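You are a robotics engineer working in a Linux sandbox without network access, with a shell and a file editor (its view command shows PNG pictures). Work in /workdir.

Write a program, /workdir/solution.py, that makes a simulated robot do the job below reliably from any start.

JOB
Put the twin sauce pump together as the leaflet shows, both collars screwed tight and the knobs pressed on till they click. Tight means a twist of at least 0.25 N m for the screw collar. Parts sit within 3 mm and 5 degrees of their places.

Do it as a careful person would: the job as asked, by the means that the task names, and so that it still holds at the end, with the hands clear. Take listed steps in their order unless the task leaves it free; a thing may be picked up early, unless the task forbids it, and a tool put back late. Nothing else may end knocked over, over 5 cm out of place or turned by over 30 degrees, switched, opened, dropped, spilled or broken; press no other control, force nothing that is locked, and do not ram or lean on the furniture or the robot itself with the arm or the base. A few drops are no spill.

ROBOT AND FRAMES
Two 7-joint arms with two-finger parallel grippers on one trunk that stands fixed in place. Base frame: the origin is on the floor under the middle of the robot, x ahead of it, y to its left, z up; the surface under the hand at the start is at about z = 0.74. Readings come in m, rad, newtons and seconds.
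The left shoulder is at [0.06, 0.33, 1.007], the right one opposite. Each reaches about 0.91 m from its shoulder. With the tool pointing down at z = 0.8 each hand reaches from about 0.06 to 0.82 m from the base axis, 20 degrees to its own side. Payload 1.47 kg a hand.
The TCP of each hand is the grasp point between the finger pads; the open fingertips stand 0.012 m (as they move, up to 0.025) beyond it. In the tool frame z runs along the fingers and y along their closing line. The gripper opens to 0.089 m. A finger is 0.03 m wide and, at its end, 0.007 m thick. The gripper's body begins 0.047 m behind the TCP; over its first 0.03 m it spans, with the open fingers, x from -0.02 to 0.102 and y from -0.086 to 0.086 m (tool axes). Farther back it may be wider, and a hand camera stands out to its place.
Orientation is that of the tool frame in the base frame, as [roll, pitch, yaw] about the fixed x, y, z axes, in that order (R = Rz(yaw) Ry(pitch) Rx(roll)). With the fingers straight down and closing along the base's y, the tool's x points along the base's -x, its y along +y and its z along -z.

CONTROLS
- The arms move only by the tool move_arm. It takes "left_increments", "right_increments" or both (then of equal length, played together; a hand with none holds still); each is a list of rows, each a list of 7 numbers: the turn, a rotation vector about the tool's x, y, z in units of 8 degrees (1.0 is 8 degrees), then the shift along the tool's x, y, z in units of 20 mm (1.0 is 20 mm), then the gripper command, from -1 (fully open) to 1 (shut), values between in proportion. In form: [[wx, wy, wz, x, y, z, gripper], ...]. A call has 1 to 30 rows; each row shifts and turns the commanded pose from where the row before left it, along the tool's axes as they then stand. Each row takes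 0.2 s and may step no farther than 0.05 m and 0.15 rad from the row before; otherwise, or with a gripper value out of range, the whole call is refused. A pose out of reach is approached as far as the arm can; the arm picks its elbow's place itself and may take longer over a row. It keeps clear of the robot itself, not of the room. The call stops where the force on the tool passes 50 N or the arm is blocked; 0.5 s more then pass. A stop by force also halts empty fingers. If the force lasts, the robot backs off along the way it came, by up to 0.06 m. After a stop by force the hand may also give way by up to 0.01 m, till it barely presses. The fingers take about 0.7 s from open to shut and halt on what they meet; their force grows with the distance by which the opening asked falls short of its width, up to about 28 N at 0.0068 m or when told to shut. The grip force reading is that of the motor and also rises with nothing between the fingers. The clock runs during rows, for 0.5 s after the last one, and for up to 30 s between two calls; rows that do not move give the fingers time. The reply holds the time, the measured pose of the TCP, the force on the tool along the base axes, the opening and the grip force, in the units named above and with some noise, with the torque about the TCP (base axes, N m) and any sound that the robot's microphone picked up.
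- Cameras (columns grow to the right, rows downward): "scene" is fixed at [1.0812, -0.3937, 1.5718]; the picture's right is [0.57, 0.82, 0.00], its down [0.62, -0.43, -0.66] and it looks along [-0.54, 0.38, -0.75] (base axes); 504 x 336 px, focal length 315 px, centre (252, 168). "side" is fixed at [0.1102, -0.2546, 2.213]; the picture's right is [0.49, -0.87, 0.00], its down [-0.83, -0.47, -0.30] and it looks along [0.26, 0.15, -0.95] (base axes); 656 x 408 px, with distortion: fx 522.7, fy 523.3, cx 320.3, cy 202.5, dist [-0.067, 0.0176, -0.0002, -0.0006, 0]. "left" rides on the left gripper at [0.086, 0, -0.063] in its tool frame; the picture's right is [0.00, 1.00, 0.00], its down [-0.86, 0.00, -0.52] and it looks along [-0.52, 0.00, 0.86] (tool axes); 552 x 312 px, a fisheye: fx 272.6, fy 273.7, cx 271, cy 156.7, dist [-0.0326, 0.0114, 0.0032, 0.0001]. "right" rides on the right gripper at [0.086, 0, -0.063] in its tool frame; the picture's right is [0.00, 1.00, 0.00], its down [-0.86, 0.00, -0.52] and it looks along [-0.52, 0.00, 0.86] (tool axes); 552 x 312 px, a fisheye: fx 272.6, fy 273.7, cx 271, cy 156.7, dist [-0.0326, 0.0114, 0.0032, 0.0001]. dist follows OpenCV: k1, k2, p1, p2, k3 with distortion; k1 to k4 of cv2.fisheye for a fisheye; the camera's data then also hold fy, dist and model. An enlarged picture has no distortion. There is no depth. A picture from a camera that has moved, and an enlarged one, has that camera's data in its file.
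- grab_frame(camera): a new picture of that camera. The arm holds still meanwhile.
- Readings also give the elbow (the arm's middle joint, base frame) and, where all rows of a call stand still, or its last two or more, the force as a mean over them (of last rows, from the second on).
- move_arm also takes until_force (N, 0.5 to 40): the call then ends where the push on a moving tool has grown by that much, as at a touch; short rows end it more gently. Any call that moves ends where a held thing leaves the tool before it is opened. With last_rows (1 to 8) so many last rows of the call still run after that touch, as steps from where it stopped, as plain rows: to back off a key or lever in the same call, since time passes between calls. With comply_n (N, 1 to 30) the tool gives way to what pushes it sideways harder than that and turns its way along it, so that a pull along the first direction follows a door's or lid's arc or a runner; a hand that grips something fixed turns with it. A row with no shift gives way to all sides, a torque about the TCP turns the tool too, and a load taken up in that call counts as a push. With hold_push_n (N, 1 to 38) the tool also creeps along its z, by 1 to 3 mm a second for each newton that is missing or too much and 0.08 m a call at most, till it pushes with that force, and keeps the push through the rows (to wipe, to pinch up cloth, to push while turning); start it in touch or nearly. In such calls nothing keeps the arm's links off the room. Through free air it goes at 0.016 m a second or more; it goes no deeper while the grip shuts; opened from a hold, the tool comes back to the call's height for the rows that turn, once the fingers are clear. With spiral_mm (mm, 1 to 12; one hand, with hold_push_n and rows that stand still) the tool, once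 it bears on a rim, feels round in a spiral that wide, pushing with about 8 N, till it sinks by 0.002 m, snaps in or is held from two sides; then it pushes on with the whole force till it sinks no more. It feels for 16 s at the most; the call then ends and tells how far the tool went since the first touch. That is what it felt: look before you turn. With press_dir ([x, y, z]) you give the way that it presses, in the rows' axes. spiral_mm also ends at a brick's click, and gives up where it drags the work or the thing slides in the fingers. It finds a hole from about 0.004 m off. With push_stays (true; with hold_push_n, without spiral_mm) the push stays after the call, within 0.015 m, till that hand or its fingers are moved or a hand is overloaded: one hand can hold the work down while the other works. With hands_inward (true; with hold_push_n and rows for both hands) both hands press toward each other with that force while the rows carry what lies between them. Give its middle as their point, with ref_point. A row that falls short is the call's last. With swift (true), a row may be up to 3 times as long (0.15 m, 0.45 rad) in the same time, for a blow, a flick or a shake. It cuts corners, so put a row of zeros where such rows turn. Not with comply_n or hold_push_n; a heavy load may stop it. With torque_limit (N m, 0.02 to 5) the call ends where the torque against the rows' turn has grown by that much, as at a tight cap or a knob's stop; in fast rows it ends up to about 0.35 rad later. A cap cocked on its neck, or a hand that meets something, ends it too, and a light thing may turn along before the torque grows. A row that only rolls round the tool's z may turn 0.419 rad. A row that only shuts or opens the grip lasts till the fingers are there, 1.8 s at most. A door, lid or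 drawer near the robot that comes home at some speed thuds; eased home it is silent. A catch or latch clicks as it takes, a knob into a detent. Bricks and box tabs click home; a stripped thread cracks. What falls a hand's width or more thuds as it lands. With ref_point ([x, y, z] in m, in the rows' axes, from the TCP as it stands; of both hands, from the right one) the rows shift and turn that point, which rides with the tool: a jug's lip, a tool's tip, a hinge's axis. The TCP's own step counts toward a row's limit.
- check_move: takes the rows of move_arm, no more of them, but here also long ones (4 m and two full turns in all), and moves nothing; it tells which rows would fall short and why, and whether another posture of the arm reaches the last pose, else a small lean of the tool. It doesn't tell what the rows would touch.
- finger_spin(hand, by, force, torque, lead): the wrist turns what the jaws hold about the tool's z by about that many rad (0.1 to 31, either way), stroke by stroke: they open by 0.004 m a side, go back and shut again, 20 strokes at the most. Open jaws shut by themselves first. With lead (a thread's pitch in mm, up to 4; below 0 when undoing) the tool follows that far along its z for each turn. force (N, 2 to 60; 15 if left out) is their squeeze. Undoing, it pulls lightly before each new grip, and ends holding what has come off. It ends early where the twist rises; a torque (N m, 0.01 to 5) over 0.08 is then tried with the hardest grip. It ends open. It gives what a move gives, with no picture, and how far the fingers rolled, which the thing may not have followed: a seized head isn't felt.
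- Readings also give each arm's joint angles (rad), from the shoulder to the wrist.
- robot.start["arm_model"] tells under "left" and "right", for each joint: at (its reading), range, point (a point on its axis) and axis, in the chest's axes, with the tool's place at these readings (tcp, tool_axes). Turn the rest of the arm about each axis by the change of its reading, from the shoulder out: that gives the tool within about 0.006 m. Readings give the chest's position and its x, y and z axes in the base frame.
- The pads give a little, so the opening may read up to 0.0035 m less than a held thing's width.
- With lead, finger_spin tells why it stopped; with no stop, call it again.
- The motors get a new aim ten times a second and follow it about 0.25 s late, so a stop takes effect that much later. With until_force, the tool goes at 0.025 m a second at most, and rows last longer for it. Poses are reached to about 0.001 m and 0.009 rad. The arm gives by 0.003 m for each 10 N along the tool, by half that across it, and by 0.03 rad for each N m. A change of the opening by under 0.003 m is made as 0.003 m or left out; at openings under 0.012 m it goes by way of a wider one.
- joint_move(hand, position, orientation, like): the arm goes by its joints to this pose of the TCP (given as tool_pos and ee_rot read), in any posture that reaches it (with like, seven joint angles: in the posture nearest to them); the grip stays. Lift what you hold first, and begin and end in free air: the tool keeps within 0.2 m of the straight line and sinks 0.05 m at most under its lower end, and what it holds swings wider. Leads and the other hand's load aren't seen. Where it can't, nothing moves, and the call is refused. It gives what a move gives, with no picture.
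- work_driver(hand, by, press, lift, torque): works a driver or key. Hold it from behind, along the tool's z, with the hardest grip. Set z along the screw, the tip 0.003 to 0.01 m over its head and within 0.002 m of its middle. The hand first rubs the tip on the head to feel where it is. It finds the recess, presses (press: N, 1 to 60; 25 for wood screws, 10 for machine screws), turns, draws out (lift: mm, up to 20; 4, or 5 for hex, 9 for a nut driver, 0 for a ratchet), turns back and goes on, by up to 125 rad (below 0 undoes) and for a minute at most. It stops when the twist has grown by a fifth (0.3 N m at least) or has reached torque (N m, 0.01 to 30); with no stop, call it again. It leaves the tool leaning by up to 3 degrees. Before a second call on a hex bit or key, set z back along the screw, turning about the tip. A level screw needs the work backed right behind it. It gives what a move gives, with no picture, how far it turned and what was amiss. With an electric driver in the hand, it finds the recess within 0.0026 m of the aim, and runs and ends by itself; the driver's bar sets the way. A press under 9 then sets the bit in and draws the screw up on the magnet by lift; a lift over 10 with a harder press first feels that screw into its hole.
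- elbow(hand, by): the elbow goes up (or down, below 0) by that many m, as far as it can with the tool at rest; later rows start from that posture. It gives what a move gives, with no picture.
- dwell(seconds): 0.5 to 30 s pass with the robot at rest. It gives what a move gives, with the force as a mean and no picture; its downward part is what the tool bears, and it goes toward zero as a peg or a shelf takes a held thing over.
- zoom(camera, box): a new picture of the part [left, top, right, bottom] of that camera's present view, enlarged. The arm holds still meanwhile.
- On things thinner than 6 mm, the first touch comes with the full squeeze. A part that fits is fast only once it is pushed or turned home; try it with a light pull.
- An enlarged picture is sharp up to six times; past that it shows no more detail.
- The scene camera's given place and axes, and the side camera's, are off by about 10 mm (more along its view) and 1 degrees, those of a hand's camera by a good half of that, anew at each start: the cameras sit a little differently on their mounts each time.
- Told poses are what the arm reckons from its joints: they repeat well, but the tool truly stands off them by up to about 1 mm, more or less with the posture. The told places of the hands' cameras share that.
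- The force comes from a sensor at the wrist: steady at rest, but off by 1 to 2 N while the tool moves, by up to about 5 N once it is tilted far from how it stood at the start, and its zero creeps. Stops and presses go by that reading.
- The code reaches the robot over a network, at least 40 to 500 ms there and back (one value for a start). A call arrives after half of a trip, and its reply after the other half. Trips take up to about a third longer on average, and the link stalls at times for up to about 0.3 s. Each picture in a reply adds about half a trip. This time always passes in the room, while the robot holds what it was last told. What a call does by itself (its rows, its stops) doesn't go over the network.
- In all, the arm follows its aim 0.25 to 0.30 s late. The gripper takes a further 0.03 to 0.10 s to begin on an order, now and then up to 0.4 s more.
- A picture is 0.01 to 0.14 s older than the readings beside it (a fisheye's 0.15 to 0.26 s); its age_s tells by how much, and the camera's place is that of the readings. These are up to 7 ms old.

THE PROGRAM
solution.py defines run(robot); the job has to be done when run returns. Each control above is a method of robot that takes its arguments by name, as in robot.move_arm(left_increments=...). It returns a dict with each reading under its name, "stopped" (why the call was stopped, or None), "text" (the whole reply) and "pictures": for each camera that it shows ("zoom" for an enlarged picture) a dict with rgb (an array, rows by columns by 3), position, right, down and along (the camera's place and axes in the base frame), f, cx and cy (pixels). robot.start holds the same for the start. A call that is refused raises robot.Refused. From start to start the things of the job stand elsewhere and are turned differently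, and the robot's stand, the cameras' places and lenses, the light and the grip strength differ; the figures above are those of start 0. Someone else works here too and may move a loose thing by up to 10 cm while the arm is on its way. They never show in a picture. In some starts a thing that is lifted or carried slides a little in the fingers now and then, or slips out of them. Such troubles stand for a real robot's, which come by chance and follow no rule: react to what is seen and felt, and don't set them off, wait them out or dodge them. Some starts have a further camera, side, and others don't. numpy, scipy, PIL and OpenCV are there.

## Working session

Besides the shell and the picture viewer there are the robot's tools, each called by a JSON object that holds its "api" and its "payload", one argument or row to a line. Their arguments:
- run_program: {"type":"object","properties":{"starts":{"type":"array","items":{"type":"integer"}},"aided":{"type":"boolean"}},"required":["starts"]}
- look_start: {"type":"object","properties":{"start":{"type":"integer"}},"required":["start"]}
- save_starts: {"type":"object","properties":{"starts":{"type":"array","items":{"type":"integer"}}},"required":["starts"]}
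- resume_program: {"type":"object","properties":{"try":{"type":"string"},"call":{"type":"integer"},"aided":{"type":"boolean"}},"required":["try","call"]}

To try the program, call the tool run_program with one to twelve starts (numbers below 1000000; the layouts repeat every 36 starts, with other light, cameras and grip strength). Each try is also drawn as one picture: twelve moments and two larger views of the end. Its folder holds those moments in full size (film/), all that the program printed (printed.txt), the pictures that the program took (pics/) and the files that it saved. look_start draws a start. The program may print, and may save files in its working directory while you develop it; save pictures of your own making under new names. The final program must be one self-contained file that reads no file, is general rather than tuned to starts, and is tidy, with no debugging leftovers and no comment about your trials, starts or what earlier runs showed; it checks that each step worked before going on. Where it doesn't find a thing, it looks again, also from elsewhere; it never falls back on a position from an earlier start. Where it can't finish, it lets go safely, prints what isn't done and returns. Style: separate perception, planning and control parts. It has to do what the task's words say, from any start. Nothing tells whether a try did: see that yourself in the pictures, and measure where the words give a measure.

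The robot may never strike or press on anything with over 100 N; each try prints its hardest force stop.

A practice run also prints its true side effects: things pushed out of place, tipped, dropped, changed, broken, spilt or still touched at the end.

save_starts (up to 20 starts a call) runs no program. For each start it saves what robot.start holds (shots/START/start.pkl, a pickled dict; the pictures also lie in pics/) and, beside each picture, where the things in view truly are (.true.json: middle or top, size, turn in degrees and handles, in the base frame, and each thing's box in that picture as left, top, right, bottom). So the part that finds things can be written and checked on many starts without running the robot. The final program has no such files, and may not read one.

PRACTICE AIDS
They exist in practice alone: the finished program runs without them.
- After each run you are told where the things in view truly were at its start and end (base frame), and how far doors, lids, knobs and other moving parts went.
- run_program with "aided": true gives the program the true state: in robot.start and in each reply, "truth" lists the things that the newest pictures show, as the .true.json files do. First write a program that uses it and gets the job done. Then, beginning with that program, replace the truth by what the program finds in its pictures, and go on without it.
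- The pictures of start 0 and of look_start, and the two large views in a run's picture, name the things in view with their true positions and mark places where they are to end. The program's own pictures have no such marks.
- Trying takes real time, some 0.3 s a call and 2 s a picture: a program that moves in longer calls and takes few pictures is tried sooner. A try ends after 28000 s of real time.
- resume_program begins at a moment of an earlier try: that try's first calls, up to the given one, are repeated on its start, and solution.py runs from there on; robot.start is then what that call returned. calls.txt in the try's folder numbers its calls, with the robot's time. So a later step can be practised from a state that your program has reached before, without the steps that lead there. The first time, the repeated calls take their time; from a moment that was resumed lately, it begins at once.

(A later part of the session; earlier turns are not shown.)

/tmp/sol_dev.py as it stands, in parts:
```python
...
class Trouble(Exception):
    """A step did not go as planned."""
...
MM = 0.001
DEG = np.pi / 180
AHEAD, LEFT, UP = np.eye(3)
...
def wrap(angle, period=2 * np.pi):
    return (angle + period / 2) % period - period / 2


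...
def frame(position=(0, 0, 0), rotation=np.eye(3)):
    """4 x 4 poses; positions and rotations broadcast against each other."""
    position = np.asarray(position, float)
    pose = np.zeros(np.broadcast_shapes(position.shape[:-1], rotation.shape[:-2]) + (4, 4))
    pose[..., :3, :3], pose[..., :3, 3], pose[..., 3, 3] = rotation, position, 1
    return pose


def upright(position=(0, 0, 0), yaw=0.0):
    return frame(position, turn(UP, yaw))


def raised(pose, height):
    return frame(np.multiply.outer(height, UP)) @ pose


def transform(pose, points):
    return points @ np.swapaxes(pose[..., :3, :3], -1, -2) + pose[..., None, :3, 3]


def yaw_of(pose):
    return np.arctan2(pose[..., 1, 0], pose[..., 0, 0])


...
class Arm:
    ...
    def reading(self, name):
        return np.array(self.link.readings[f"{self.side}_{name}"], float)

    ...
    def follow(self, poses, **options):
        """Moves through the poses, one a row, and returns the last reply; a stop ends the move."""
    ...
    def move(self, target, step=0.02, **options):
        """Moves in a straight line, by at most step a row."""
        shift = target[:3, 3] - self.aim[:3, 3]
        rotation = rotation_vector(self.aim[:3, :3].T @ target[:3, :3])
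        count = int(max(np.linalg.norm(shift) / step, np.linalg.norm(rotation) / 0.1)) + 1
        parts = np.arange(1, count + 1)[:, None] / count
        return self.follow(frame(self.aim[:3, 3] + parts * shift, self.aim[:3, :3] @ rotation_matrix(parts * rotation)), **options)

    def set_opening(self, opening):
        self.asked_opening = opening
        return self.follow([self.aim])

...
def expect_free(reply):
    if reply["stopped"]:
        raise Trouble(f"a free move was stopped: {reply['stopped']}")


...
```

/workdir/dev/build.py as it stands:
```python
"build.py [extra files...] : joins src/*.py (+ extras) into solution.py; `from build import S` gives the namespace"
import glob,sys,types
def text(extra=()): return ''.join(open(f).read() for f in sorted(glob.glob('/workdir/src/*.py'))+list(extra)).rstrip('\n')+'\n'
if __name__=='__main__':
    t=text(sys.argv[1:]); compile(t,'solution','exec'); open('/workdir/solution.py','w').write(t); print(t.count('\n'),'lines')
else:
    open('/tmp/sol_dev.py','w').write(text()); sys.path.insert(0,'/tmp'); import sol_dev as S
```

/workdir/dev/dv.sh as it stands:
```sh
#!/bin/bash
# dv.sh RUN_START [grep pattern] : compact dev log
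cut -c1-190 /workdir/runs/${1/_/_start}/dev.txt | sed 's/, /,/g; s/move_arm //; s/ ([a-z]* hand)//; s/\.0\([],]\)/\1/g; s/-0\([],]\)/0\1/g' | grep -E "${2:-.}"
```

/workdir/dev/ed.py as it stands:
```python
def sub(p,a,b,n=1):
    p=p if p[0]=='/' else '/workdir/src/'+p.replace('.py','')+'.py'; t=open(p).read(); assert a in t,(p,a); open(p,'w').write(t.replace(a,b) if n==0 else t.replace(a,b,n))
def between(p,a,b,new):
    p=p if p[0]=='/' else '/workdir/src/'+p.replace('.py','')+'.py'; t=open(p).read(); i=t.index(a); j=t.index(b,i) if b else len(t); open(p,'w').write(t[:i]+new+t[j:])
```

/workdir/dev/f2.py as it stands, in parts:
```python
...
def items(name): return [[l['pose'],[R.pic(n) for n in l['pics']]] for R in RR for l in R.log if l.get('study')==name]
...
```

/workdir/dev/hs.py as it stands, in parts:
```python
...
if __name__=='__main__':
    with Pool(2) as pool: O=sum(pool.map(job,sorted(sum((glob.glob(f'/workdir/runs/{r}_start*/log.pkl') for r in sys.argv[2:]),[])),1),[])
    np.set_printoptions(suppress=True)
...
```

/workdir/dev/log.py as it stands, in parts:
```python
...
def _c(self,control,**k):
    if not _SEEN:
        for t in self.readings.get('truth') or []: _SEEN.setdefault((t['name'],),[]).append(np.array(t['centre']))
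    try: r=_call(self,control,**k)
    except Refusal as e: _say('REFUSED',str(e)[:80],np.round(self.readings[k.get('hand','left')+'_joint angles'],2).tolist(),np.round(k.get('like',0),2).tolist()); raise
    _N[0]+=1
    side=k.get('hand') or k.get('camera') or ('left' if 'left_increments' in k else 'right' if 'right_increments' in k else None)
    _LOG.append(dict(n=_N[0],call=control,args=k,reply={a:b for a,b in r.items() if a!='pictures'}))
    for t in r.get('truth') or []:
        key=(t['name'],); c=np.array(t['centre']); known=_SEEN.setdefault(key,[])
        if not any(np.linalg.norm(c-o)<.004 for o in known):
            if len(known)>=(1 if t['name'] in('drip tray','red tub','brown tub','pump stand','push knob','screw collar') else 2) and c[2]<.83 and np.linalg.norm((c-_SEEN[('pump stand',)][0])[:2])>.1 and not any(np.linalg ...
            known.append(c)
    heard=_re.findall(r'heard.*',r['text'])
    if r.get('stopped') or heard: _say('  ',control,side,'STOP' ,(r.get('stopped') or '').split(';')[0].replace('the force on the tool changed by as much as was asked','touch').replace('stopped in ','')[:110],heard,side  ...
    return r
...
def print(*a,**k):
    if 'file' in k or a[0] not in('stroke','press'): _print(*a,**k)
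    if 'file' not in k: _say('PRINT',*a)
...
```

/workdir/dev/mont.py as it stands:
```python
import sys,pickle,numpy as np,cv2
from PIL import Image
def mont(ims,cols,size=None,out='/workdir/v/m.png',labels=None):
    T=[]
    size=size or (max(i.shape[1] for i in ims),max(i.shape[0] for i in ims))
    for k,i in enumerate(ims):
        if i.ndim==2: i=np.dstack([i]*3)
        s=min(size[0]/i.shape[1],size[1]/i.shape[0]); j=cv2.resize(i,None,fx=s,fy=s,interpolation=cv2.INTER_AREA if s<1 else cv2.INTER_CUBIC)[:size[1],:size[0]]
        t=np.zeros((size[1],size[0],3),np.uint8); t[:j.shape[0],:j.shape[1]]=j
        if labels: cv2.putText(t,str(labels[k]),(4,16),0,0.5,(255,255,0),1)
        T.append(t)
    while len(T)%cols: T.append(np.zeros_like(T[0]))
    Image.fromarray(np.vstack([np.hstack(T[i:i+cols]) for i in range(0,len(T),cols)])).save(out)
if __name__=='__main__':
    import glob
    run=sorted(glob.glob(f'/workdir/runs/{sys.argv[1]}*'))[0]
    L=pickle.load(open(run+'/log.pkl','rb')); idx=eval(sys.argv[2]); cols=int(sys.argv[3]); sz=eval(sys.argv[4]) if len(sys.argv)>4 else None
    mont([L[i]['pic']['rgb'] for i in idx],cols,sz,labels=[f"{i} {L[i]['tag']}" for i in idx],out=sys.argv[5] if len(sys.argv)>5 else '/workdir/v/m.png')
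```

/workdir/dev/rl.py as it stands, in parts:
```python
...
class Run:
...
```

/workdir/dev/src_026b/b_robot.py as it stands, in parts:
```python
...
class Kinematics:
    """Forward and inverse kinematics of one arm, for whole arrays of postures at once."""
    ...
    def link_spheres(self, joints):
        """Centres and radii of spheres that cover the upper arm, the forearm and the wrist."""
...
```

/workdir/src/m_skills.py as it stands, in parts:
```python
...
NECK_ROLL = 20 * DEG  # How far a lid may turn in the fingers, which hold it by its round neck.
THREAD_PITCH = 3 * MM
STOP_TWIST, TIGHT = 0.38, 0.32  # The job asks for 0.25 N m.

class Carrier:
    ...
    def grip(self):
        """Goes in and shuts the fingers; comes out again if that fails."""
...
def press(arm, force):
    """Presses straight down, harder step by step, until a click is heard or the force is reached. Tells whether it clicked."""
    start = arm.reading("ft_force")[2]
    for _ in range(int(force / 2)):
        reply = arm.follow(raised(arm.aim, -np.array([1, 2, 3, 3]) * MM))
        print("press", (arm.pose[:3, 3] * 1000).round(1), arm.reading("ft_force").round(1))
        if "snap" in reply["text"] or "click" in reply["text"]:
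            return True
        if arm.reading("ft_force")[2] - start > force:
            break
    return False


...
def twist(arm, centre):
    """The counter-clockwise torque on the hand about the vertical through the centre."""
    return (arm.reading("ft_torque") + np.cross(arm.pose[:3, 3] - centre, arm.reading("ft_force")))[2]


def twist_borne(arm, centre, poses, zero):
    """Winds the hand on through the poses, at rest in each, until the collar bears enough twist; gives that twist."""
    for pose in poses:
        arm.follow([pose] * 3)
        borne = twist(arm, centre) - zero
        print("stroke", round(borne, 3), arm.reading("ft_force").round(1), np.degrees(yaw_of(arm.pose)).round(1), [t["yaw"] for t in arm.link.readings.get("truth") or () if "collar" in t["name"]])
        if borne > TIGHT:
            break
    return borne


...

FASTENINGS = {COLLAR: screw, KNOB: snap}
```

```bash
cd /workdir/dev; export OMP_NUM_THREADS=1 OPENBLAS_NUM_THREADS=1; for s in 67 64 ; do ./dv.sh 029_$s "stroke|A collar" | sed 's/PRINT stroke//' | cut -c1-90; done; cat > yw.py <<'E'
"lid and tub yaw against the stand: after seating, before the collars, at the end"
from rl import *
import sys
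for d in sorted(sum((glob.glob(f'/workdir/runs/{r}_start*/log.pkl') for r in sys.argv[1:]),[])):
    R=Run(d.split('/')[-2]); T=[(n,c['reply']['truth']) for n,c in R.calls.items() if c['reply'].get('truth')]
    st=[t for n,L in T for t in L if t['name']=='pump stand'][0]; col=[l['n'] for l in R.log if 'planned' in l and l['planned'][0][0]=='collar']
    if not col: continue
    P=S.upright(st['centre'],np.radians(st['yaw'])); out=[]
    for lim in(col[0],1e9):
        o={}
        for n,L in T:
            for t in L:
                c=S.transform(np.linalg.inv(P),np.array([t['centre']]))[0]*1000
                if n<lim and ('lid' in t['name'] or 'tub' in t['name']) and abs(c[0])<70 and abs(c[1])<60: o[t['name'][-3:],c[0]>0]=((t['yaw']-st['yaw']+45)%90-45,round(float(np.hypot(abs(c[0])-60,c[1]-(9.7 if 'lid' in t['name'] else 42.7))),1))
        out.append(' '.join(f'{o[k][0]:.0f}/{o[k][1]}' for k in sorted(o)))
    print(d.split('/')[-2][1:].replace('start',''),' -> '.join(out))
E
python3 yw.py 027 028 029
```

```text
[532]  2.62 False [-1.4 -2.6  4.2] [571.9  20.7 893.3] 0.0485
[536]  2.62 False [-0.6 -2.1  3.6] [572.1  20.2 891.8] 0.0485
[540]  2.62 False [ 0.3 -1.1  0.4] [572.   20.8 891. ] 0.0492
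[544]  2.62 False [-0.6 -1.4  3.2] [572.1  21.4 891.4] 0.0497
[549]  2.3 True [ 1.3 -0.5  1.3] [572.2  20.  891.6] 0.0497
[553]  0.141 [-0.1 -1.   0.8] -173.8 [122]
[554]  0.341 [ 0.3 -0.8  0.5] -174.2 [122]
[554] PRINT A collar is tight at 0.34 N m.
[578]  2.09 False [-2.5 -0.9  3. ] [689.9  36.3 897.4] 0.0497
[582]  2.09 False [-1.6 -0.9  0.6] [690.3  36.3 896. ] 0.0497
[586]  2.09 False [-2.6 -0.3  2.6] [690.3  36.4 895.4] 0.0497
[590]  2.09 False [-3.  -1.6  3. ] [690.   36.4 895.7] 0.0497
[594]  2.09 False [-0.1 -1.   0. ] [690.5  36.2 895.4] 0.0499
[599]  2.09 False [-2.3  0.3  0.4] [690.6  36.2 895.5] 0.0497
[603]  0.21 True [-1.9 -0.3  1.1] [688.6  34.8 896.6] 0.0497
[607]  0.152 [-1.2 -1.7  0.7] 26.6 [8]
[608]  0.364 [-0.3 -2.8  0.7] 26.2 [7]
[608] PRINT A collar is tight at 0.36 N m.
[621]  2.09 False [-2.4 -2.3  4.8] [ 726.9 -135.4  897.3] 0.0497
[625]  2.09 False [-2.5 -0.6  0.3] [ 727.3 -135.7  893. ] 0.0497
[629]  2.09 False [-2.8 -0.9  1. ] [ 726.9 -135.7  892.5] 0.0497
[633]  2.09 False [-1.9 -0.4  0.7] [ 727.  -135.8  892.1] 0.0497
[637]  2.09 False [-2.8 -0.7  2.9] [ 726.9 -135.8  892.5] 0.0497
[642]  2.09 False [-2.9 -0.7  0.8] [ 726.9 -136.   892.3] 0.0497
[646]  0.2 True [-0.7 -1.6 -0.5] [ 726.2 -138.4  893.4] 0.0497
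[650]  0.128 [-2.5 -0.6 -0.2] 66.5 [-39]
[651]  0.198 [-2.5  0.   0.2] 65.9 [-40]
[652]  0.297 [-2.   0.2  0.4] 65.5 [-40]
[653]  0.399 [-2.8 -0.8  0.7] 64.7 [-41]
[653] PRINT A collar is tight at 0.40 N m.
[675]  1.57 False [ 0.1 -2.1  3.3] [729.1 -17.  898.8] 0.05
[679]  1.57 False [-0.7 -1.9  2.8] [729.  -16.7 897.9] 0.05
[683]  1.57 False [-0.8  0.1  0.4] [729.2 -16.3 896.4] 0.05
[687]  1.57 False [ 1.2 -0.2  2.7] [728.5 -16.1 896.5] 0.05
[691]  1.57 False [ 0.  -0.4  2.5] [728.5 -16.2 896.7] 0.05
[695]  1.57 False [0.7 0.2 2.1] [728.6 -15.8 896.6] 0.05
[699]  1.57 False [0.7 0.2 2.4] [728.4 -16.3 896.6] 0.05
[704]  1.57 False [-0.1  0.9  0.2] [728.6 -16.2 896.4] 0.05
[708]  0.21 True [-0.7  0.2  0.5] [729.7 -22.6 897.2] 0.05
[712]  0.153 [-1.2  0.1  1.9] 66.3 [-41]
[713]  0.209 [-2.3  0.2  2.4] 65.6 [-41]
[714]  0.3 [-2.2  0.1  2.4] 64.6 [-41]
[715]  0.291 [-2.1  0.   2.9] 64.1 [-41]
[716]  0.28 [-2.3 -0.1  2.6] 63.2 [-41]
[717]  0.309 [-2.3  0.2  0.9] 62.0 [-41]
[718]  0.329 [-2.1  0.2  0.8] 61.1 [-41]
[718] PRINT A collar is tight at 0.33 N m.
27_1 0/1.5 0/1.9 0/0.5 0/1.5 -> -1/1.6 -1/0.9 -1/0.5 -1/0.8
27_10 0/1.6 1/2.6 0/1.0 1/1.4 -> -1/1.6 -1/1.2 0/1.0 0/1.4
27_12 0/0.8 0/1.7 0/0.8 0/1.8 -> -1/1.2 -2/1.3 -2/0.8 -1/1.7
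27_2 0/1.6 0/1.3 1/1.3 0/0.8 -> -1/0.9 -1/0.9 -1/0.4 -1/1.3
27_21 0/1.3 0/1.6 0/0.4 0/0.5 -> -2/2.0 -2/1.5 0/0.4 -1/0.5
27_27 0/2.7 0/1.9 0/1.0 -1/1.8 -> -1/2.8 -2/1.7 -1/1.0 -2/1.0
27_30 0/1.9 -1/0.4 0/0.8 -1/0.4 -> -1/0.9 -1/0.4 -1/0.4 -1/0.4
27_33 0/1.8 0/1.4 0/0.6 0/0.7 -> -2/0.4 -2/0.7 -2/0.5 -2/0.8
27_34 0/1.4 0/0.4 0/1.5 0/1.7 -> -1/0.5 -2/1.8 -2/0.6 -2/0.9
27_35 0/1.2 0/0.7 0/0.8 0/0.9 -> -2/2.0 -2/1.6 -1/0.8 -1/0.9
27_6 1/1.6 0/0.3 0/0.3 0/0.3 -> 0/1.0 -1/1.2 -1/0.3 0/1.2
27_9 -2/2.2 1/2.3 -1/0.7 1/1.3 -> -2/0.8 -2/2.0 -1/0.6 -1/1.3
28_36 0/0.7 -1/1.4 0/0.6 0/1.3 -> -1/0.9 -2/1.4 -1/0.6 -1/0.6
28_39 0/1.6 0/1.3 0/0.7 0/0.6 -> -2/1.7 -1/0.4 -1/0.7 -1/0.6
28_40 -1/1.6 -1/1.7 -1/1.7 -1/0.8 -> -2/1.3 -2/0.9 -2/0.5 -2/0.8
28_41 0/1.5 0/3.0 0/1.0 0/0.8 -> -2/0.1 0/1.7 -2/0.8 0/0.8
28_43 1/0.9 1/0.4 1/0.8 0/0.8 -> -3/1.2 -1/1.2 -1/0.8 -1/0.8
28_44 0/0.2 1/1.6 0/0.8 0/0.6 -> -1/0.8 -1/0.7 -1/0.8 -1/0.6
28_49 1/1.0 0/1.3 1/0.3 0/0.3 -> -2/1.0 -2/1.0 -1/0.7 0/0.3
28_50 -1/0.7 -1/0.9 -1/0.6 -1/0.3 -> -1/1.6 -2/0.9 -2/1.0 -2/0.8
28_53 0/2.3 0/1.7 0/1.3 0/0.8 -> -1/1.1 -2/0.9 -1/0.7 -1/0.4
28_55 0/1.3 1/1.4 0/0.8 1/0.4 -> -1/1.5 -1/0.4 -1/0.4 -1/0.4
28_58 1/2.3 1/2.5 0/1.3 1/1.5 -> -1/0.4 -1/1.6 0/0.5 -1/0.6
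29_62 0/1.6 0/2.3 0/1.6 0/1.3 -> -1/1.7 -2/1.6 0/0.7 0/0.6
29_64 0/1.5 1/1.6 1/1.2 1/1.0 -> -3/2.0 -3/1.6 -1/0.8 -1/0.4
29_66 1/1.1 1/2.3 0/0.8 0/1.3 -> -3/1.2 -2/1.3 -1/0.4 -1/0.7
29_67 0/0.3 0/0.1 0/0.4 -1/0.8 -> -3/2.4 -4/2.1 -2/0.4 -2/0.8
29_68 0/1.4 -1/1.9 0/1.3 0/1.5 -> -3/2.4 -3/2.3 -1/0.6 -1/0.6
29_69 0/1.3 0/0.5 0/0.5 0/0.7 -> -3/1.4 -3/1.4 -2/0.5 -2/0.8
29_70 0/1.4 -1/0.9 0/0.7 -1/1.8 -> -4/1.7 -3/2.4 -2/0.7 -1/1.8
29_71 1/0.2 1/0.7 0/1.1 1/0.9 -> -3/2.0 -3/2.6 -1/2.1 -1/0.9
```

```bash
cd /workdir/dev; python3 - <<'E'
from ed import *
between('m_skills','def twist_borne','FASTENINGS = {','''def proves_tight(arm, centre, poses, zero):
    """Winds the hand on through the poses, at rest in each, and tells whether the collar comes to bear enough twist."""
    for pose in poses:
        arm.follow([pose] * 3)
        borne = twist(arm, centre) - zero
        if borne > TIGHT:
            print(f"A collar bears a twist of {borne:.2f} N m.")
            arm.move(frame(centre) @ upright(yaw=LID_PLAY) @ frame(-centre) @ pose)
            return True
    return False


def screw(arm, seat, approach):
    """Turns the collar, which rests on its thread, clockwise in strokes until it is down and proves tight in a new grip."""
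    centre, start = seat[:3, 3], raised(arm.aim, -0.5 * MM)
    lowest = start[2, 3] - 1.8 * MM

    def turned(angles, pitch=0.0):
        return frame(centre) @ upright(np.outer(-angles / (2 * np.pi) * pitch, UP), -angles) @ frame(-centre) @ start

    total, down, zero = 0.0, False, 0.0
    while total < 2 * THREAD_LENGTH:
        if down and proves_tight(arm, centre, turned(np.arange(1, 20) * 0.015), zero):
            return
        pace = 0.09 if total + approach.stroke < 0.93 * THREAD_LENGTH else 0.05
        angles = np.arange(approach.stroke, wrap(yaw_of(start) - yaw_of(arm.aim)) + 0.005, -pace)[::-1]
        stop = arm.follow(turned(angles, THREAD_PITCH), torque_limit=STOP_TWIST)["stopped"]
        angle = wrap(yaw_of(start) - yaw_of(arm.aim))
        total += max(angle, 0.3)
        down = bool(stop) or total > 1.1 * THREAD_LENGTH
        arm.set_opening(approach.opening)
        start = raised(start, max(-angle / (2 * np.pi) * THREAD_PITCH, lowest - start[2, 3]))
        expect_free(arm.follow(turned(np.linspace(angle, 0, int(abs(angle) / 0.14) + 2))))
        zero = twist(arm, centre)
        arm.set_opening(0)
    raise Trouble("the collar does not get tight")


''')
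sub('m_skills','''THREAD_PITCH = 3 * MM
STOP_TWIST, TIGHT = 0.38, 0.32  # The job asks for 0.25 N m.''','''THREAD_PITCH, THREAD_LENGTH = 3 * MM, 735 * DEG
STOP_TWIST, TIGHT = 0.38, 0.29  # The job asks for 0.25 N m.
LID_PLAY = 3.5 * DEG  # Tightening turns lid and tub to the end of their play; this much brings them back.''')
sub('m_skills','''        print("press", (arm.pose[:3, 3] * 1000).round(1), arm.reading("ft_force").round(1))
''','')
E
./dv.sh 029_68 | awk '/Trouble: a free move was stopped: test/{c++} c>=5' | cut -c1-170 | head -50
```

```text
[379] PRINT Trouble: a free move was stopped: test drop
[394] update leaflet[741,-154] rack[355,-266] rack[385,111] barrel[530,-529] barrel[336,177] collar[465,119] collar[544,-301] knob[494,-231] knob[510,373] ball[355,-266] 
[407] recognise lid True 4 [671.3,317,6.4] t0 foot-0 from t0 sup 0.57 ev 43 err 17
[407] PLAN lid left w42 lean 0 cost 0.1/0.0 open 60/60 lift 0.14/0.05 clock 814.4
[410] confirm red tub True d[-0.1,-0.1,0] r[0,0,0] sup 0.87
[414] confirm lid True d[-1.1,-1.1,0] r[0,0,-0.1] sup 0.51
[422] held lid d[0.6,-0.2,-1.2] r[0.1,-0.8,-0.2] sup 0.61
[425]    left STOP row 11: touch [] ([626.6,-3.4,875.7],[-0.3,0.3,-0.2],[-0.08,-0.02,-0.01],42.0)
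[425] insert True d[0.3,-0.4,0.7] r[-0.1,0.1,0.2] F [-0.3,0.3,-0.2] sway [0,0]
[428] seated lid 1 d[-0.5,-0.3,-0.4] r[-0.1,0,-0.3] sup 0.79
[428] PLAN barrel right w37 lean 0 cost 0.0/0.0 open 55/55 lift 0.14/0.14 clock 870.6
[432] confirm lid True d[0.9,0.3,0] r[0,0,-0.4] sup 0.62
[436] confirm barrel True d[-1.2,1.6,0] r[0,0,0] sup 0.86
[443] held barrel d[-0.8,0.8,-0.4] r[-0.1,-0.3,0] sup 0.91
[446] insert True d[-0.2,0.2,-0.5] r[0.2,-0.1,-0.1] F [0.2,0.2,-0.8] sway [0,0]
[449] seated barrel 1 d[-0.5,-0.2,-0.7] r[0.2,-0.2,0] sup 0.96
[449] PLAN barrel left w37 lean 10 cost 0.1/0.0 open 55/55 lift 0.14/0.14 clock 910.7
[453] confirm lid True d[-0.4,-0.2,0] r[0,0,0.2] sup 0.86
[457] confirm barrel True d[1,-0.7,0] r[0,0,0] sup 0.83
[464] held barrel d[1,0.5,0.7] r[-0.2,0.5,0] sup 0.62
[467] insert True d[-0.3,-0.4,0.3] r[0.2,0.1,0.2] F [0.1,0.2,-0.4] sway [0,0]
[470] seated barrel 1 d[0.4,-0.2,0.1] r[0.1,0.3,0] sup 0.96
[470] PLAN ball right w16 lean 0 cost 0.0/0.0 open 34/34 lift 0.09/0.05 clock 950.1
[474] confirm barrel True d[0,-0.1,0] r[0,0,0] sup 0.97
[478] confirm ball True d[-0.2,0.5,0] r[0,0,0] sup 1.00
[485] held ball d[0.2,0.4,-0.2] r[0,0,0] sup 1.00
[488] insert True d[0.2,0.2,-0.3] r[0.1,0.1,-0.1] F [-0.8,0,-0.4] sway [0,0]
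[493] inbarrel ball True
[493] PLAN ball left w16 lean 0 cost 0.1/0.0 open 34/34 lift 0.09/0.05 clock 987.7
[497] confirm barrel True d[0.7,-0.6,0] r[0,0,0] sup 1.00
[501] confirm ball True d[1.1,1.5,0] r[0,0,0] sup 1.00
[508] held ball d[0.1,0.4,-2] r[0,0.1,0] sup 1.00
[511] insert True d[-0.2,0.3,0.1] r[-0.3,-0.1,0] F [0.1,0.4,-0.2] sway [0,0]
[516] inbarrel ball True
[516] PLAN spring right w21 lean 0 cost 0.0/0.0 open 39/39 lift 0.11/0.07 clock 1023.9
[520] confirm barrel True d[0.1,-0.5,0] r[0,0,0] sup 0.95
[524] confirm spring True d[-0.4,1.1,0] r[0,0,0] sup 0.85
[531] held spring d[-0.1,0.8,0.2] r[0,0.1,0] sup 0.66
[534] insert True d[0,0.1,0.3] r[-0.1,0,-0.1] F [-0.7,-0.1,-0.1] sway [0,0]
[539] inbarrel spring True
[539] PLAN spring left w21 lean 10 cost 0.1/0.0 open 39/39 lift 0.11/0.07 clock 1061.2
[543] confirm barrel True d[0,0.6,0] r[0,0,0] sup 0.90
[547] confirm spring True d[-1.6,1.5,0] r[0,0,0] sup 0.81
[549]    left STOP row 3: the arm was blocked (forearm on something outside) [] ([446.2,373.8,796.9],[0,0,-0.3],[0.05,0.03,0],38.9)
[551] PRINT Trouble: a free move was stopped: stopped in row 3: the arm was blocked (forearm on something outside); the commanded pose is now the measured one
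[565] update leaflet[741,-154] rack[355,-266] rack[385,111] collar[465,119] collar[544,-301] knob[494,-231] knob[510,373] plunger[429,-477] plunger[552,248] spring[446,37
[578] recognise spring True 4 [446.3,372.2,17.9] t0 foot-0 from t0 sup 0.72 ev 233 err 1
[578] PLAN spring left w21 lean 10 cost 0.2/0.0 open 39/39 lift 0.11/0.07 clock 1126.1
[581] confirm barrel True d[-0.3,-0.2,0] r[0,0,0] sup 0.90
[585] confirm spring True d[-0.3,0.5,0] r[0,0,0] sup 0.82
```

```bash
cd /workdir/src; cat h_motion.py j_relay.py
```

```text
# ======================================================================================
# Planning: postures, routes and viewpoints
# ======================================================================================

SWIVELS = np.array([0.0, 0.35, 0.7, 1.0, -0.35])
LINK_MARGIN = 15 * MM
TRAVEL_MARGIN = 20 * MM
SWING_MARGIN = 45 * MM  # For the links, on the way between two postures.


@dataclass(frozen=True)
class Space:
    """The room as one arm meets it."""
    kinematics: Kinematics
    prisms: np.ndarray
    other_arm: np.ndarray  # Spheres.
    floor: float  # The least height to travel at.

    def widened(self, margin):
        return replace(self, prisms=self.prisms + (0, 0, 0, 0, 0, margin, 0))

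    def including(self, prisms):
        return replace(self, prisms=np.vstack([self.prisms, prisms]))

    def clearance(self, centres, radii):
        low, high = centres.reshape(-1, 3).min(0), centres.reshape(-1, 3).max(0)
        reach = self.prisms[:, 3:6].sum(1, keepdims=True) + 0.12
        near = ((self.prisms[:, :2] + reach > low[:2]) & (self.prisms[:, :2] - reach < high[:2])).all(1)
        return (prism_distance(self.prisms[near & (self.prisms[:, 6] > low[2] - 0.12)], centres) - radii).min(-1)

    def gap_to_other_arm(self, centres, radii):
        others = self.other_arm[self.other_arm[:, 3] > 0.01]
        apart = (cdist(centres.reshape(-1, 3), others[:, :3]) - others[:, 3]).min(1)
        return (apart.reshape(centres.shape[:-1]) - radii).min(-1) - 0.02

    def hand_clearance(self, poses, spheres):
        return self.clearance(transform(poses, spheres[:, :3]), spheres[:, 3])

    def hover_clearance(self, poses, spheres):
        centres, radii = transform(poses, spheres[:, :3]), spheres[:, 3]
        return np.minimum(self.clearance(centres, radii), (centres[..., 2] - radii).min(-1) - self.floor)

    def arm_clearance(self, joints):
        links = self.kinematics.link_spheres(joints)
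        return np.minimum(self.clearance(*links), self.gap_to_other_arm(*links))

    def postures(self, paths):
        """For short paths of poses, one a row: the best joint angles along each, and their cost."""
        count, length = paths.shape[:2]
        joints, cost = np.zeros((count, length, 7)), np.full(count, np.inf)
        stretch = self.kinematics.stretch(paths).min(1)
        within = np.flatnonzero(stretch > 8 * MM)
        for swivel in SWIVELS:
            within = within[cost[within] > 0.4 * abs(swivel)]
            if not len(within):
                break
            tried, reached = self.kinematics.inverse(paths[within].reshape(-1, 4, 4), swivel)
            tried = tried.reshape(-1, length, 7)
            gap, slack = self.arm_clearance(tried).min(1), self.kinematics.slack(tried).min(1)
            smooth = np.abs(np.diff(tried[..., 3:], axis=1)).max((1, 2), initial=0) < 1.5
            price = 0.4 * abs(swivel) + 2 * shortfall(gap, 0.07) ** 2 + shortfall(slack, 0.35)
            better = reached.reshape(-1, length).all(1) & smooth & (gap > LINK_MARGIN) & (price < cost[within])
            joints[within[better]], cost[within[better]] = tried[better], price[better]
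        return joints, cost + shortfall(stretch, 0.035)

    def travel_gaps(self, joints, spheres):
        """From the hand to the room and to the other arm, and from the arm's links to both."""
        poses = self.kinematics.forward(joints)[2]
        to_other_arm = self.gap_to_other_arm(transform(poses, spheres[:, :3]), spheres[:, 3])
        return np.array([self.hover_clearance(poses, spheres), to_other_arm, self.arm_clearance(joints)])

    def travel_clearance(self, joints, spheres):
        return self.travel_gaps(joints, spheres).min(0)

    def is_free(self, first, last, spheres, barred):
        """Whether the joints can go evenly from one posture to the other; moves like the barred ones are ruled out."""
        if any(np.abs(np.subtract((first, last), move)).max() < 0.3 for move in barred):
            return False
        joints = np.linspace(first, last, 8 + int(np.abs(last - first).max() / 0.06))
        places = self.kinematics.forward(joints)[2][:, :3, 3]
        detour = np.linalg.norm(places - np.linspace(places[0], places[-1], len(places)), axis=1).max()
        if detour > 0.16 or places[:, 2].min() < places[[0, -1], 2].min() - 0.04:
            return False
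        gaps = self.travel_gaps(joints, spheres)
        return (gaps.min(1) > np.minimum((TRAVEL_MARGIN, TRAVEL_MARGIN, SWING_MARGIN), gaps[:, [0, -1]].min(1) - 2 * MM)).all()

    def route(self, first, last, spheres, barred=()):
        """Postures that lead from the first to the last through free air, or None."""
        if self.is_free(first, last, spheres, barred):
            return [last]
        nodes = np.vstack([first, last, self.waypoints(first, last, spheres)])
        lengths = np.linalg.norm((nodes[:, None] - nodes) * [1, 1, 1, 1, 0.5, 0.5, 0.2], axis=-1) + 0.3
        checked = set()
        for _ in range(600):
            distance, towards = dijkstra(lengths, indices=1, return_predecessors=True)
            if np.isinf(distance[0]):
                break
            chain = [0]
            while chain[-1] != 1:
                chain.append(towards[chain[-1]])
            for a, b in zip(chain, chain[1:]):
                if (a, b) not in checked and not self.is_free(nodes[a], nodes[b], spheres, barred):
                    lengths[a, b] = lengths[b, a] = 0
                    break
                checked.add((a, b))
            else:
                return list(nodes[chain[1:]])
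        return None

    def waypoints(self, first, last, spheres):
        """Free postures above both ends of a route: drawn in toward the shoulder, or with the elbow swung far round."""
        poses, ends = [], self.kinematics.forward(np.array([first, last]))[2]
        for end in ends:
            inward = unit((self.kinematics.shoulder + (0.2, -0.15 * self.kinematics.outward, 0) - end[:3, 3]) * (1, 1, 0))
            for rise, pull, spin in itertools.product((0.03, 0.08, 0.16, 0.26), (0, 0.06, 0.16), (0, -1.5, 1.5)):
                poses.append(frame(end[:3, 3] + rise * UP + pull * inward, turn(UP, spin) @ end[:3, :3]))
        joints, cost = self.postures(np.array(poses)[:, None])
        rises, swivels = np.array(list(itertools.product((0.04, 0.12), (-1.2, -0.8, -0.4, 0.4, 0.8, 1.2)))).T
        swung, reached = self.kinematics.inverse(raised(ends[0], rises), swivels)
        joints = np.vstack([joints[np.isfinite(cost), 0], swung[reached]])
        return joints[self.travel_clearance(joints, spheres) > TRAVEL_MARGIN] if len(joints) else joints

    def viewpoint(self, target, yaw, lean, distance):
        """The posture nearest to the wished one from which the camera sees the target, past open fingers."""
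        changes = np.array(list(itertools.product(np.arange(-60, 61, 15), (-8, 0, 8, 16, 24), (0.8, 0.9, 1, 1.2))))
        rotations = pointing_down(yaw + changes[:, 0] * DEG, lean + changes[:, 1] * DEG)
        sight = CAMERA_POSE[:3, 3] + distance * changes[:, 2:] * (turn(LEFT, 10 * DEG - CAMERA_PITCH) @ UP)
        poses = frame(target - (rotations @ sight[..., None])[..., 0], rotations)
        joints, cost = self.postures(poses[:, None])
        cost += np.abs(changes - (0, 0, 1)) @ (1 / 40, 1 / 20, 4)
        cost[self.travel_clearance(joints[:, 0], gripper_spheres(FULL_OPENING)) < TRAVEL_MARGIN] = np.inf
        return joints[cost.argmin(), 0] if np.isfinite(cost.min()) else None

    def overhead(self, target, near):
        """A posture, like the near one, in which the camera stands straight over the target."""
        stances = np.array(list(itertools.product(np.arange(0, 360, 20) * DEG, (0, 0.2, 0.4, 0.6), (0.13, 0.16, 0.19))))
        rotations = pointing_down(stances[:, 0], stances[:, 1])
        poses = frame(target + stances[:, 2:] * UP - rotations @ CAMERA_POSE[:3, 3], rotations)
        joints, cost = self.postures(poses[:, None])
        cost += np.linalg.norm(joints[:, 0] - near, axis=1)
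        cost[self.travel_clearance(joints[:, 0], gripper_spheres(0.04)) < TRAVEL_MARGIN] = np.inf
        return joints[cost.argmin(), 0] if np.isfinite(cost.min()) else None


def shortfall(value, wanted):
    """0 where the value is at least the wanted one, rising to 1 as it falls to zero."""
    return np.clip(1 - value / wanted, 0, 1)


# ======================================================================================
# Planning: one hand takes a part up as it lies and hands it to the other
# ======================================================================================

PAD_PLACES = np.array(list(itertools.product((0, -10, 10), (12, 4, 22)))) * MM  # Aside of the pad's middle, and back from its tip.
MEETING_PLACES = np.array(list(itertools.product((0.34, 0.44), (0,), (1.03, 1.13))))
STAND_OFF = 90 * MM
HAND_GAP = 2.5 * MM


@functools.cache
def pinches(kind):
    """Holds from all sides, in which the hand meets the part with its pads alone."""
    holds = []
    for site, closing, width in PINCHES[kind]:
        site, width = np.multiply(site, MM), width * MM
        shut, coming = gripper_spheres(width), swept(gripper_spheres(openings(width)[1]), -UP)
        sides = (closing, -closing) if kind.symmetry else (closing,)
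        for along, across, (aside, depth) in itertools.product(ring_round(closing, 24), sides, PAD_PLACES):
            rotation = np.c_[np.cross(across, along), across, along]
            tool = frame(site - rotation @ (aside, 0, fingertip(width) - depth), rotation)
            if all((body_distance(kind.bodies, transform(tool, spheres[:, :3])) - spheres[:, 3]).min() > gap
                   for spheres, gap in ((shut, -1.2 * MM), (coming, 1 * MM))):
                cost = (abs(aside) + abs(depth - 12 * MM)) / 0.03 + np.linalg.norm(site - kind.middle) / 0.1
                holds.append(Hold(kind, tool, -along, width, cost))
    return holds


def swept(spheres, way):
    return np.vstack([spheres + (*(back * way), 0) for back in (0, 12 * MM, 30 * MM)])


def best_turn(pinch, hold):
    """The turn about the part that keeps a hand in the hold farthest from one in the pinch, and the gap between them."""
    giver, taker = (np.vstack([place_spheres(gripper_spheres(each.width), each.tool),
                               swept(place_spheres(gripper_spheres(openings(each.width)[1]), each.tool), each.way)])
                    for each in (pinch, hold))
    turns = like_turns(hold.kind)
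    gaps = [(cdist(giver[:, :3], transform(spin, taker[:, :3])) - giver[:, 3:] - taker[:, 3]).min() for spin in turns]
    return turns[np.argmax(gaps)], max(gaps)


def meeting(spaces, pick, place, spin):
    """Legs for the giving and the taking arm that meet in the air before the robot, or None."""
    (giver, giver_space), (taker, taker_space) = spaces
    tools, ways = (pick.hold.tool, spin @ place.hold.tool), (pick.hold.way, spin[:3, :3] @ place.hold.way)
    facing = axes_round(-giver_space.kinematics.outward * LEFT) @ axes_round(tools[0][:3, 2] - tools[1][:3, 2]).T
    rotations = turn(UP, np.array([[0], [-25], [25]]) * DEG) @ turn(LEFT, np.arange(10, 360, 30) * DEG) @ facing
    parts = frame(MEETING_PLACES[:, None, None], rotations).reshape(-1, 4, 4) @ frame(-(tools[0] + tools[1])[:3, 3] / 2)
    postures, cost = [], 0
    for space, approach, tool, way in zip((giver_space, taker_space), (pick, place), tools, ways):
        paths = parts[:, None] @ frame(np.outer((STAND_OFF, 0), way)) @ tool
        joints, price = space.postures(paths)
        price[space.hover_clearance(paths, approach.hold.spheres(FULL_OPENING)).min(1) < 30 * MM] = np.inf
        postures.append(joints)
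        cost += price + 0.15 * np.linalg.norm(joints[:, 1] - approach.hover, axis=1)
    for i in np.argsort(cost)[:min(4, np.isfinite(cost).sum())]:
        if (giver_space.route(pick.hover, postures[0][i, 1], pick.hold.spheres(pick.hold.width))
                and taker_space.route(postures[1][i, 1], place.hover, place.hold.spheres(place.hold.width))):
            offer, take = (Approach(hold, parts[i] @ tool, parts[i, :3, :3] @ way, hover, openings(hold.width)[1], 0.0)
                           for hold, tool, way, hover in zip((pick.hold, place.hold), tools, ways, (postures[0][i, 1], postures[1][i, 0])))
            return [Leg(giver, pick, offer), Leg(taker, take, place)]
    return None


def relay_plan(spaces, thing, seats):
    """A plan with a hand-over, for a part that no arm can both take up and fit; or None."""
    options = []
    for giver, taker in itertools.permutations(spaces):
        picks = approaches(spaces[giver], thing.pose, pinches(thing.kind), own=thing.prisms).values()
        places = [(seat, place) for seat in seats if picks for place in ways_to_fit(spaces[taker], seat).values()]
        places.sort(key=lambda pair: pair[1].hold.cost + pair[1].cost)
        options += [(pick.hold.cost + pick.cost + place.hold.cost + place.cost, (giver, taker), seat, pick, place)
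                    for pick in picks for seat, place in places[:5]]
    roomy = []
    for cost, sides, seat, pick, place in sorted(options, key=lambda option: option[0])[:800]:
        spin, gap = best_turn(pick.hold, place.hold)
        if gap > HAND_GAP:
            roomy.append((cost + 3 * shortfall(gap, 10 * MM), sides, seat, pick, place, spin))
        if len(roomy) == 60:
            break
    for _, sides, seat, *ends in sorted(roomy, key=lambda option: option[0])[:12]:
        if legs := meeting([(side, spaces[side]) for side in sides], *ends):
            return Plan(thing, seat, legs)
    return None


def make_plan(scene, spaces_without, things, seats):
    """A plan that brings one of the things to one of the seats, or nearer to it; or None."""
    plan = direct_plan(spaces_without(things[0] if len(things) == 1 else None), things, seats)
    for thing in things:
        spaces = spaces_without(thing)
        plan = plan or (thing.stands and shift_plan(spaces, thing, seats, scene)) or relay_plan(spaces, thing, seats)
    return plan
```

```bash
cd /workdir/dev; export OMP_NUM_THREADS=1 OPENBLAS_NUM_THREADS=1; ./dv.sh 029_68 | awk '/^\[539\] PLAN/{p=1} /PLAN plunger/{p=0} p' | grep -vE "update|recognise|confirm barrel|PRINT" | cut -c1-150; cat oc.py; python3 - <<'E'
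from rl import *
np.set_printoptions(suppress=True,precision=3,linewidth=200)
R=Run('029_start68'); K=S.Kinematics(R.start,'left'); tab=[l['table'] for l in R.log if 'table' in l]; print(tab[0],tab[-1])
for n in list(range(544,552))+[m for m,c in R.calls.items() if 'blocked' in (c['reply'].get('stopped') or '')][1:]:
    r=R.calls[n]['reply']
    if 'left_joint angles' not in r: continue
    j=np.array(r['left_joint angles']); c,rad=K.link_spheres(j); i=(c[:,1]+rad).argmax()
    print(n,R.calls[n]['call'],j,'elbow',np.array(r['left_elbow']),'ymax %.3f'%(c[i,1]+rad[i]),c[i],rad[i],'rot',np.array(r['left_ee_rot']))
E
sed -n '/def link_spheres/,/^$/p' ../src/b_robot.py; grep -n "LINK" ../src/b_robot.py
```

```text
[539] PLAN spring left w21 lean 10 cost 0.1/0.0 open 39/39 lift 0.11/0.07 clock 1061.2
[547] confirm spring True d[-1.6,1.5,0] r[0,0,0] sup 0.81
[549]    left STOP row 3: the arm was blocked (forearm on something outside) [] ([446.2,373.8,796.9],[0,0,-0.3],[0.05,0.03,0],38.9)
[578] PLAN spring left w21 lean 10 cost 0.2/0.0 open 39/39 lift 0.11/0.07 clock 1126.1
[585] confirm spring True d[-0.3,0.5,0] r[0,0,0] sup 0.82
[587]    left STOP row 3: the arm was blocked (forearm on something outside) [] ([448.5,374.2,792.7],[0.1,-0.1,0],[0.05,0.03,-0.01],38.9)
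[617] PLAN spring left w21 lean 10 cost 0.1/0.0 open 39/39 lift 0.11/0.07 clock 1198.8
[624] confirm spring True d[-0.3,1.3,0] r[0,0,0] sup 0.79
[626]    left STOP row 3: the arm was blocked (forearm on something outside) [] ([447.4,374.6,792.6],[-0.2,0.1,-0.1],[0.02,-0.02,-0.03],38.9)
[655] PLAN spring left w21 lean 10 cost 0.2/0.0 open 39/39 lift 0.11/0.07 clock 1267.3
[662] confirm spring True d[0,-0.2,0] r[0,0,0] sup 0.73
[664]    left STOP row 3: the arm was blocked (forearm on something outside) [] ([446.8,372.4,791.6],[0,0,-0.1],[0.04,0.01,-0.02],38.9)
[693] PLAN spring left w21 lean 10 cost 0.2/0.0 open 39/39 lift 0.11/0.07 clock 1334.6
[700] confirm spring True d[-0.3,0.2,0] r[0,0,0] sup 0.78
[702]    left STOP row 3: the arm was blocked (forearm on something outside) [] ([447.6,373.1,796],[0,0.1,-0.3],[0.01,0,-0.02],38.9)
[731] PLAN spring left w21 lean 10 cost 0.2/0.0 open 39/39 lift 0.11/0.07 clock 1404.5
[738] confirm spring True d[0.8,-0.6,0] r[0,0,0] sup 0.75
[740]    left STOP row 3: the arm was blocked (forearm on something outside) [] ([448.5,372.5,793],[0.1,0.1,0],[0,0.02,-0.01],38.9)
[769] PLAN spring left w21 lean 10 cost 0.2/0.0 open 39/39 lift 0.11/0.07 clock 1472.5
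[776] confirm spring True d[-0.5,0.5,0] r[0,0,0] sup 0.80
[783] held spring d[0.1,0.2,-0.1] r[-0.4,0.1,-0.1] sup 0.69
[786] insert True d[-0.3,-0.4,-0.8] r[-0.1,0.1,0.2] F [0.2,0,-0.2] sway [0,0]
[791] inbarrel spring True
"offline cell at a call of a run"
from rl import *
class Fake:
    class Refused(Exception): pass
def cell_at(R,n):
    rb=Fake(); rb.start=dict(R.start); c=S.Cell(rb)
    for m in sorted(R.calls):
        if m<=n: c.link.readings.update(R.calls[m]['reply'])
    k=[l for l in R.log if l['n']<=n and ('known' in l or 'things' in l)][-1]
    c.scene.things=[S.Thing(KINDS[a],p,b) for a,p,b in k.get('known') or k['things']]; c.scene.table=k['table']; c.scene.height=k['height']
    for a in c.arms.values(): a.aim=a.pose; a.camera=[R.cams[i] for i,h in R.side.items() if h==a.side][0]
    return c
def park_spheres(c,o):
    poses=S.frame((0.30,0.27 if o.side=='left' else -.36,1.18),S.pointing_down(o.kinematics.outward*np.array([90,120,150])*S.DEG,0))
    j,k=c.space(o).postures(poses[:,None]); j=j[k.argmin(),0]
    return j,np.vstack([np.column_stack(o.kinematics.link_spheres(j)),S.place_spheres(S.gripper_spheres(.089),o.kinematics.forward(j)[2])])
class Seat:
    def __init__(s,k,p): s.kind,s.pose=k,p
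def plan_at(name,n):
    R=Run(name.replace('_','_start')); c=cell_at(R,n); l=[l for l in R.log if 'planned' in l and l['n']==n][0]
    for a in c.arms.values(): c.parked[a]=park_spheres(c,a)[1]
    things=[t for t in c.scene.things if any(t.kind.name==a and np.allclose(t.pose,p) for a,p in l['planned'])]
    return R,c,things,[Seat(things[0].kind,p) for p in l['seats']]
[[ 0.312 -0.636]
 [ 0.964  0.484]] [[ 0.312 -0.636]
 [ 0.964  0.484]]
544 joint_move [-1.011 -0.398  0.956  2.529  0.262  0.763  0.785] elbow [0.051 0.235 1.289] ymax 0.419 [0.337 0.374 1.137] 0.045 rot [ 3.138 -0.174  1.046]
545 move_arm [-1.009 -0.398  0.956  2.529  0.262  0.763  0.787] elbow [0.051 0.235 1.289] ymax 0.418 [0.337 0.373 1.137] 0.045 rot [ 3.138 -0.175  1.044]
546 move_arm [-1.169 -0.215  1.143  2.601  0.094  0.539  0.939] elbow [0.088 0.274 1.298] ymax 0.431 [0.344 0.386 1.08 ] 0.045 rot [ 3.14  -0.173  1.044]
548 move_arm [-1.159 -0.222  1.131  2.608  0.106  0.538  0.927] elbow [0.086 0.272 1.298] ymax 0.432 [0.341 0.387 1.079] 0.045 rot [ 3.138 -0.175  1.044]
549 move_arm [-1.337  0.079  1.237  2.604 -0.511  0.461  1.396] elbow [0.118 0.358 1.298] ymax 0.467 [0.112 0.417 1.293] 0.05 rot [-3.138 -0.178  1.046]
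550 move_arm [-1.337  0.079  1.237  2.604 -0.511  0.459  1.395] elbow [0.118 0.357 1.298] ymax 0.467 [0.112 0.417 1.293] 0.05 rot [-3.138 -0.178  1.044]
551 move_arm [-1.112 -0.255  1.082  2.597  0.134  0.576  0.902] elbow [0.079 0.264 1.297] ymax 0.429 [0.341 0.384 1.089] 0.045 rot [-3.14  -0.178  1.045]
587 move_arm [-1.22   0.12   1.117  2.587 -0.639  0.473  1.534] elbow [0.124 0.368 1.295] ymax 0.477 [0.118 0.427 1.289] 0.05 rot [-3.136 -0.201  1.079]
626 move_arm [-1.227  0.119  1.124  2.587 -0.621  0.478  1.559] elbow [0.124 0.368 1.295] ymax 0.477 [0.118 0.427 1.289] 0.05 rot [-3.14  -0.194  1.117]
664 move_arm [-1.271  0.112  1.162  2.602 -0.583  0.452  1.421] elbow [0.122 0.367 1.296] ymax 0.476 [0.115 0.426 1.29 ] 0.05 rot [-3.138 -0.178  1.016]
702 move_arm [-1.408  0.106  1.295  2.609 -0.564  0.445  1.346] elbow [0.117 0.367 1.297] ymax 0.476 [0.11  0.426 1.291] 0.05 rot [ 3.14  -0.176  0.963]
740 move_arm [-1.239  0.12   1.14   2.588 -0.63   0.471  1.524] elbow [0.124 0.368 1.295] ymax 0.477 [0.118 0.427 1.289] 0.05 rot [-3.138 -0.197  1.071]
    def link_spheres(self, joints):
        """Centres and radii of spheres that cover the upper arm, the forearm and the wrist."""
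        points, axes, _ = self.forward(joints)
        shoulder, upper, elbow, wrist = (points[..., i, :] for i in (0, 2, 3, 4))
        forearm = axes[..., 4, :] * np.sign(((elbow - wrist) * axes[..., 4, :]).sum(-1, keepdims=True))
        elbow_side, wrist_side = self.outward * axes[..., 3, :], self.outward * axes[..., 5, :]
        spheres = [((shoulder + upper) / 2, 0.055), (upper - 0.2 * (upper - shoulder), 0.055), (elbow, 0.055),
                   (elbow + 0.06 * elbow_side, 0.05), (wrist + 0.31 * forearm + 0.04 * elbow_side, 0.05),
                   (wrist + 0.23 * forearm, 0.05), (wrist + 0.15 * forearm, 0.05),
                   (wrist + 0.07 * forearm + 0.04 * wrist_side, 0.05), (wrist, 0.05), (wrist + 0.06 * wrist_side, 0.045)]
        return np.stack([centre for centre, _ in spheres], -2), np.array([radius for _, radius in spheres])
```

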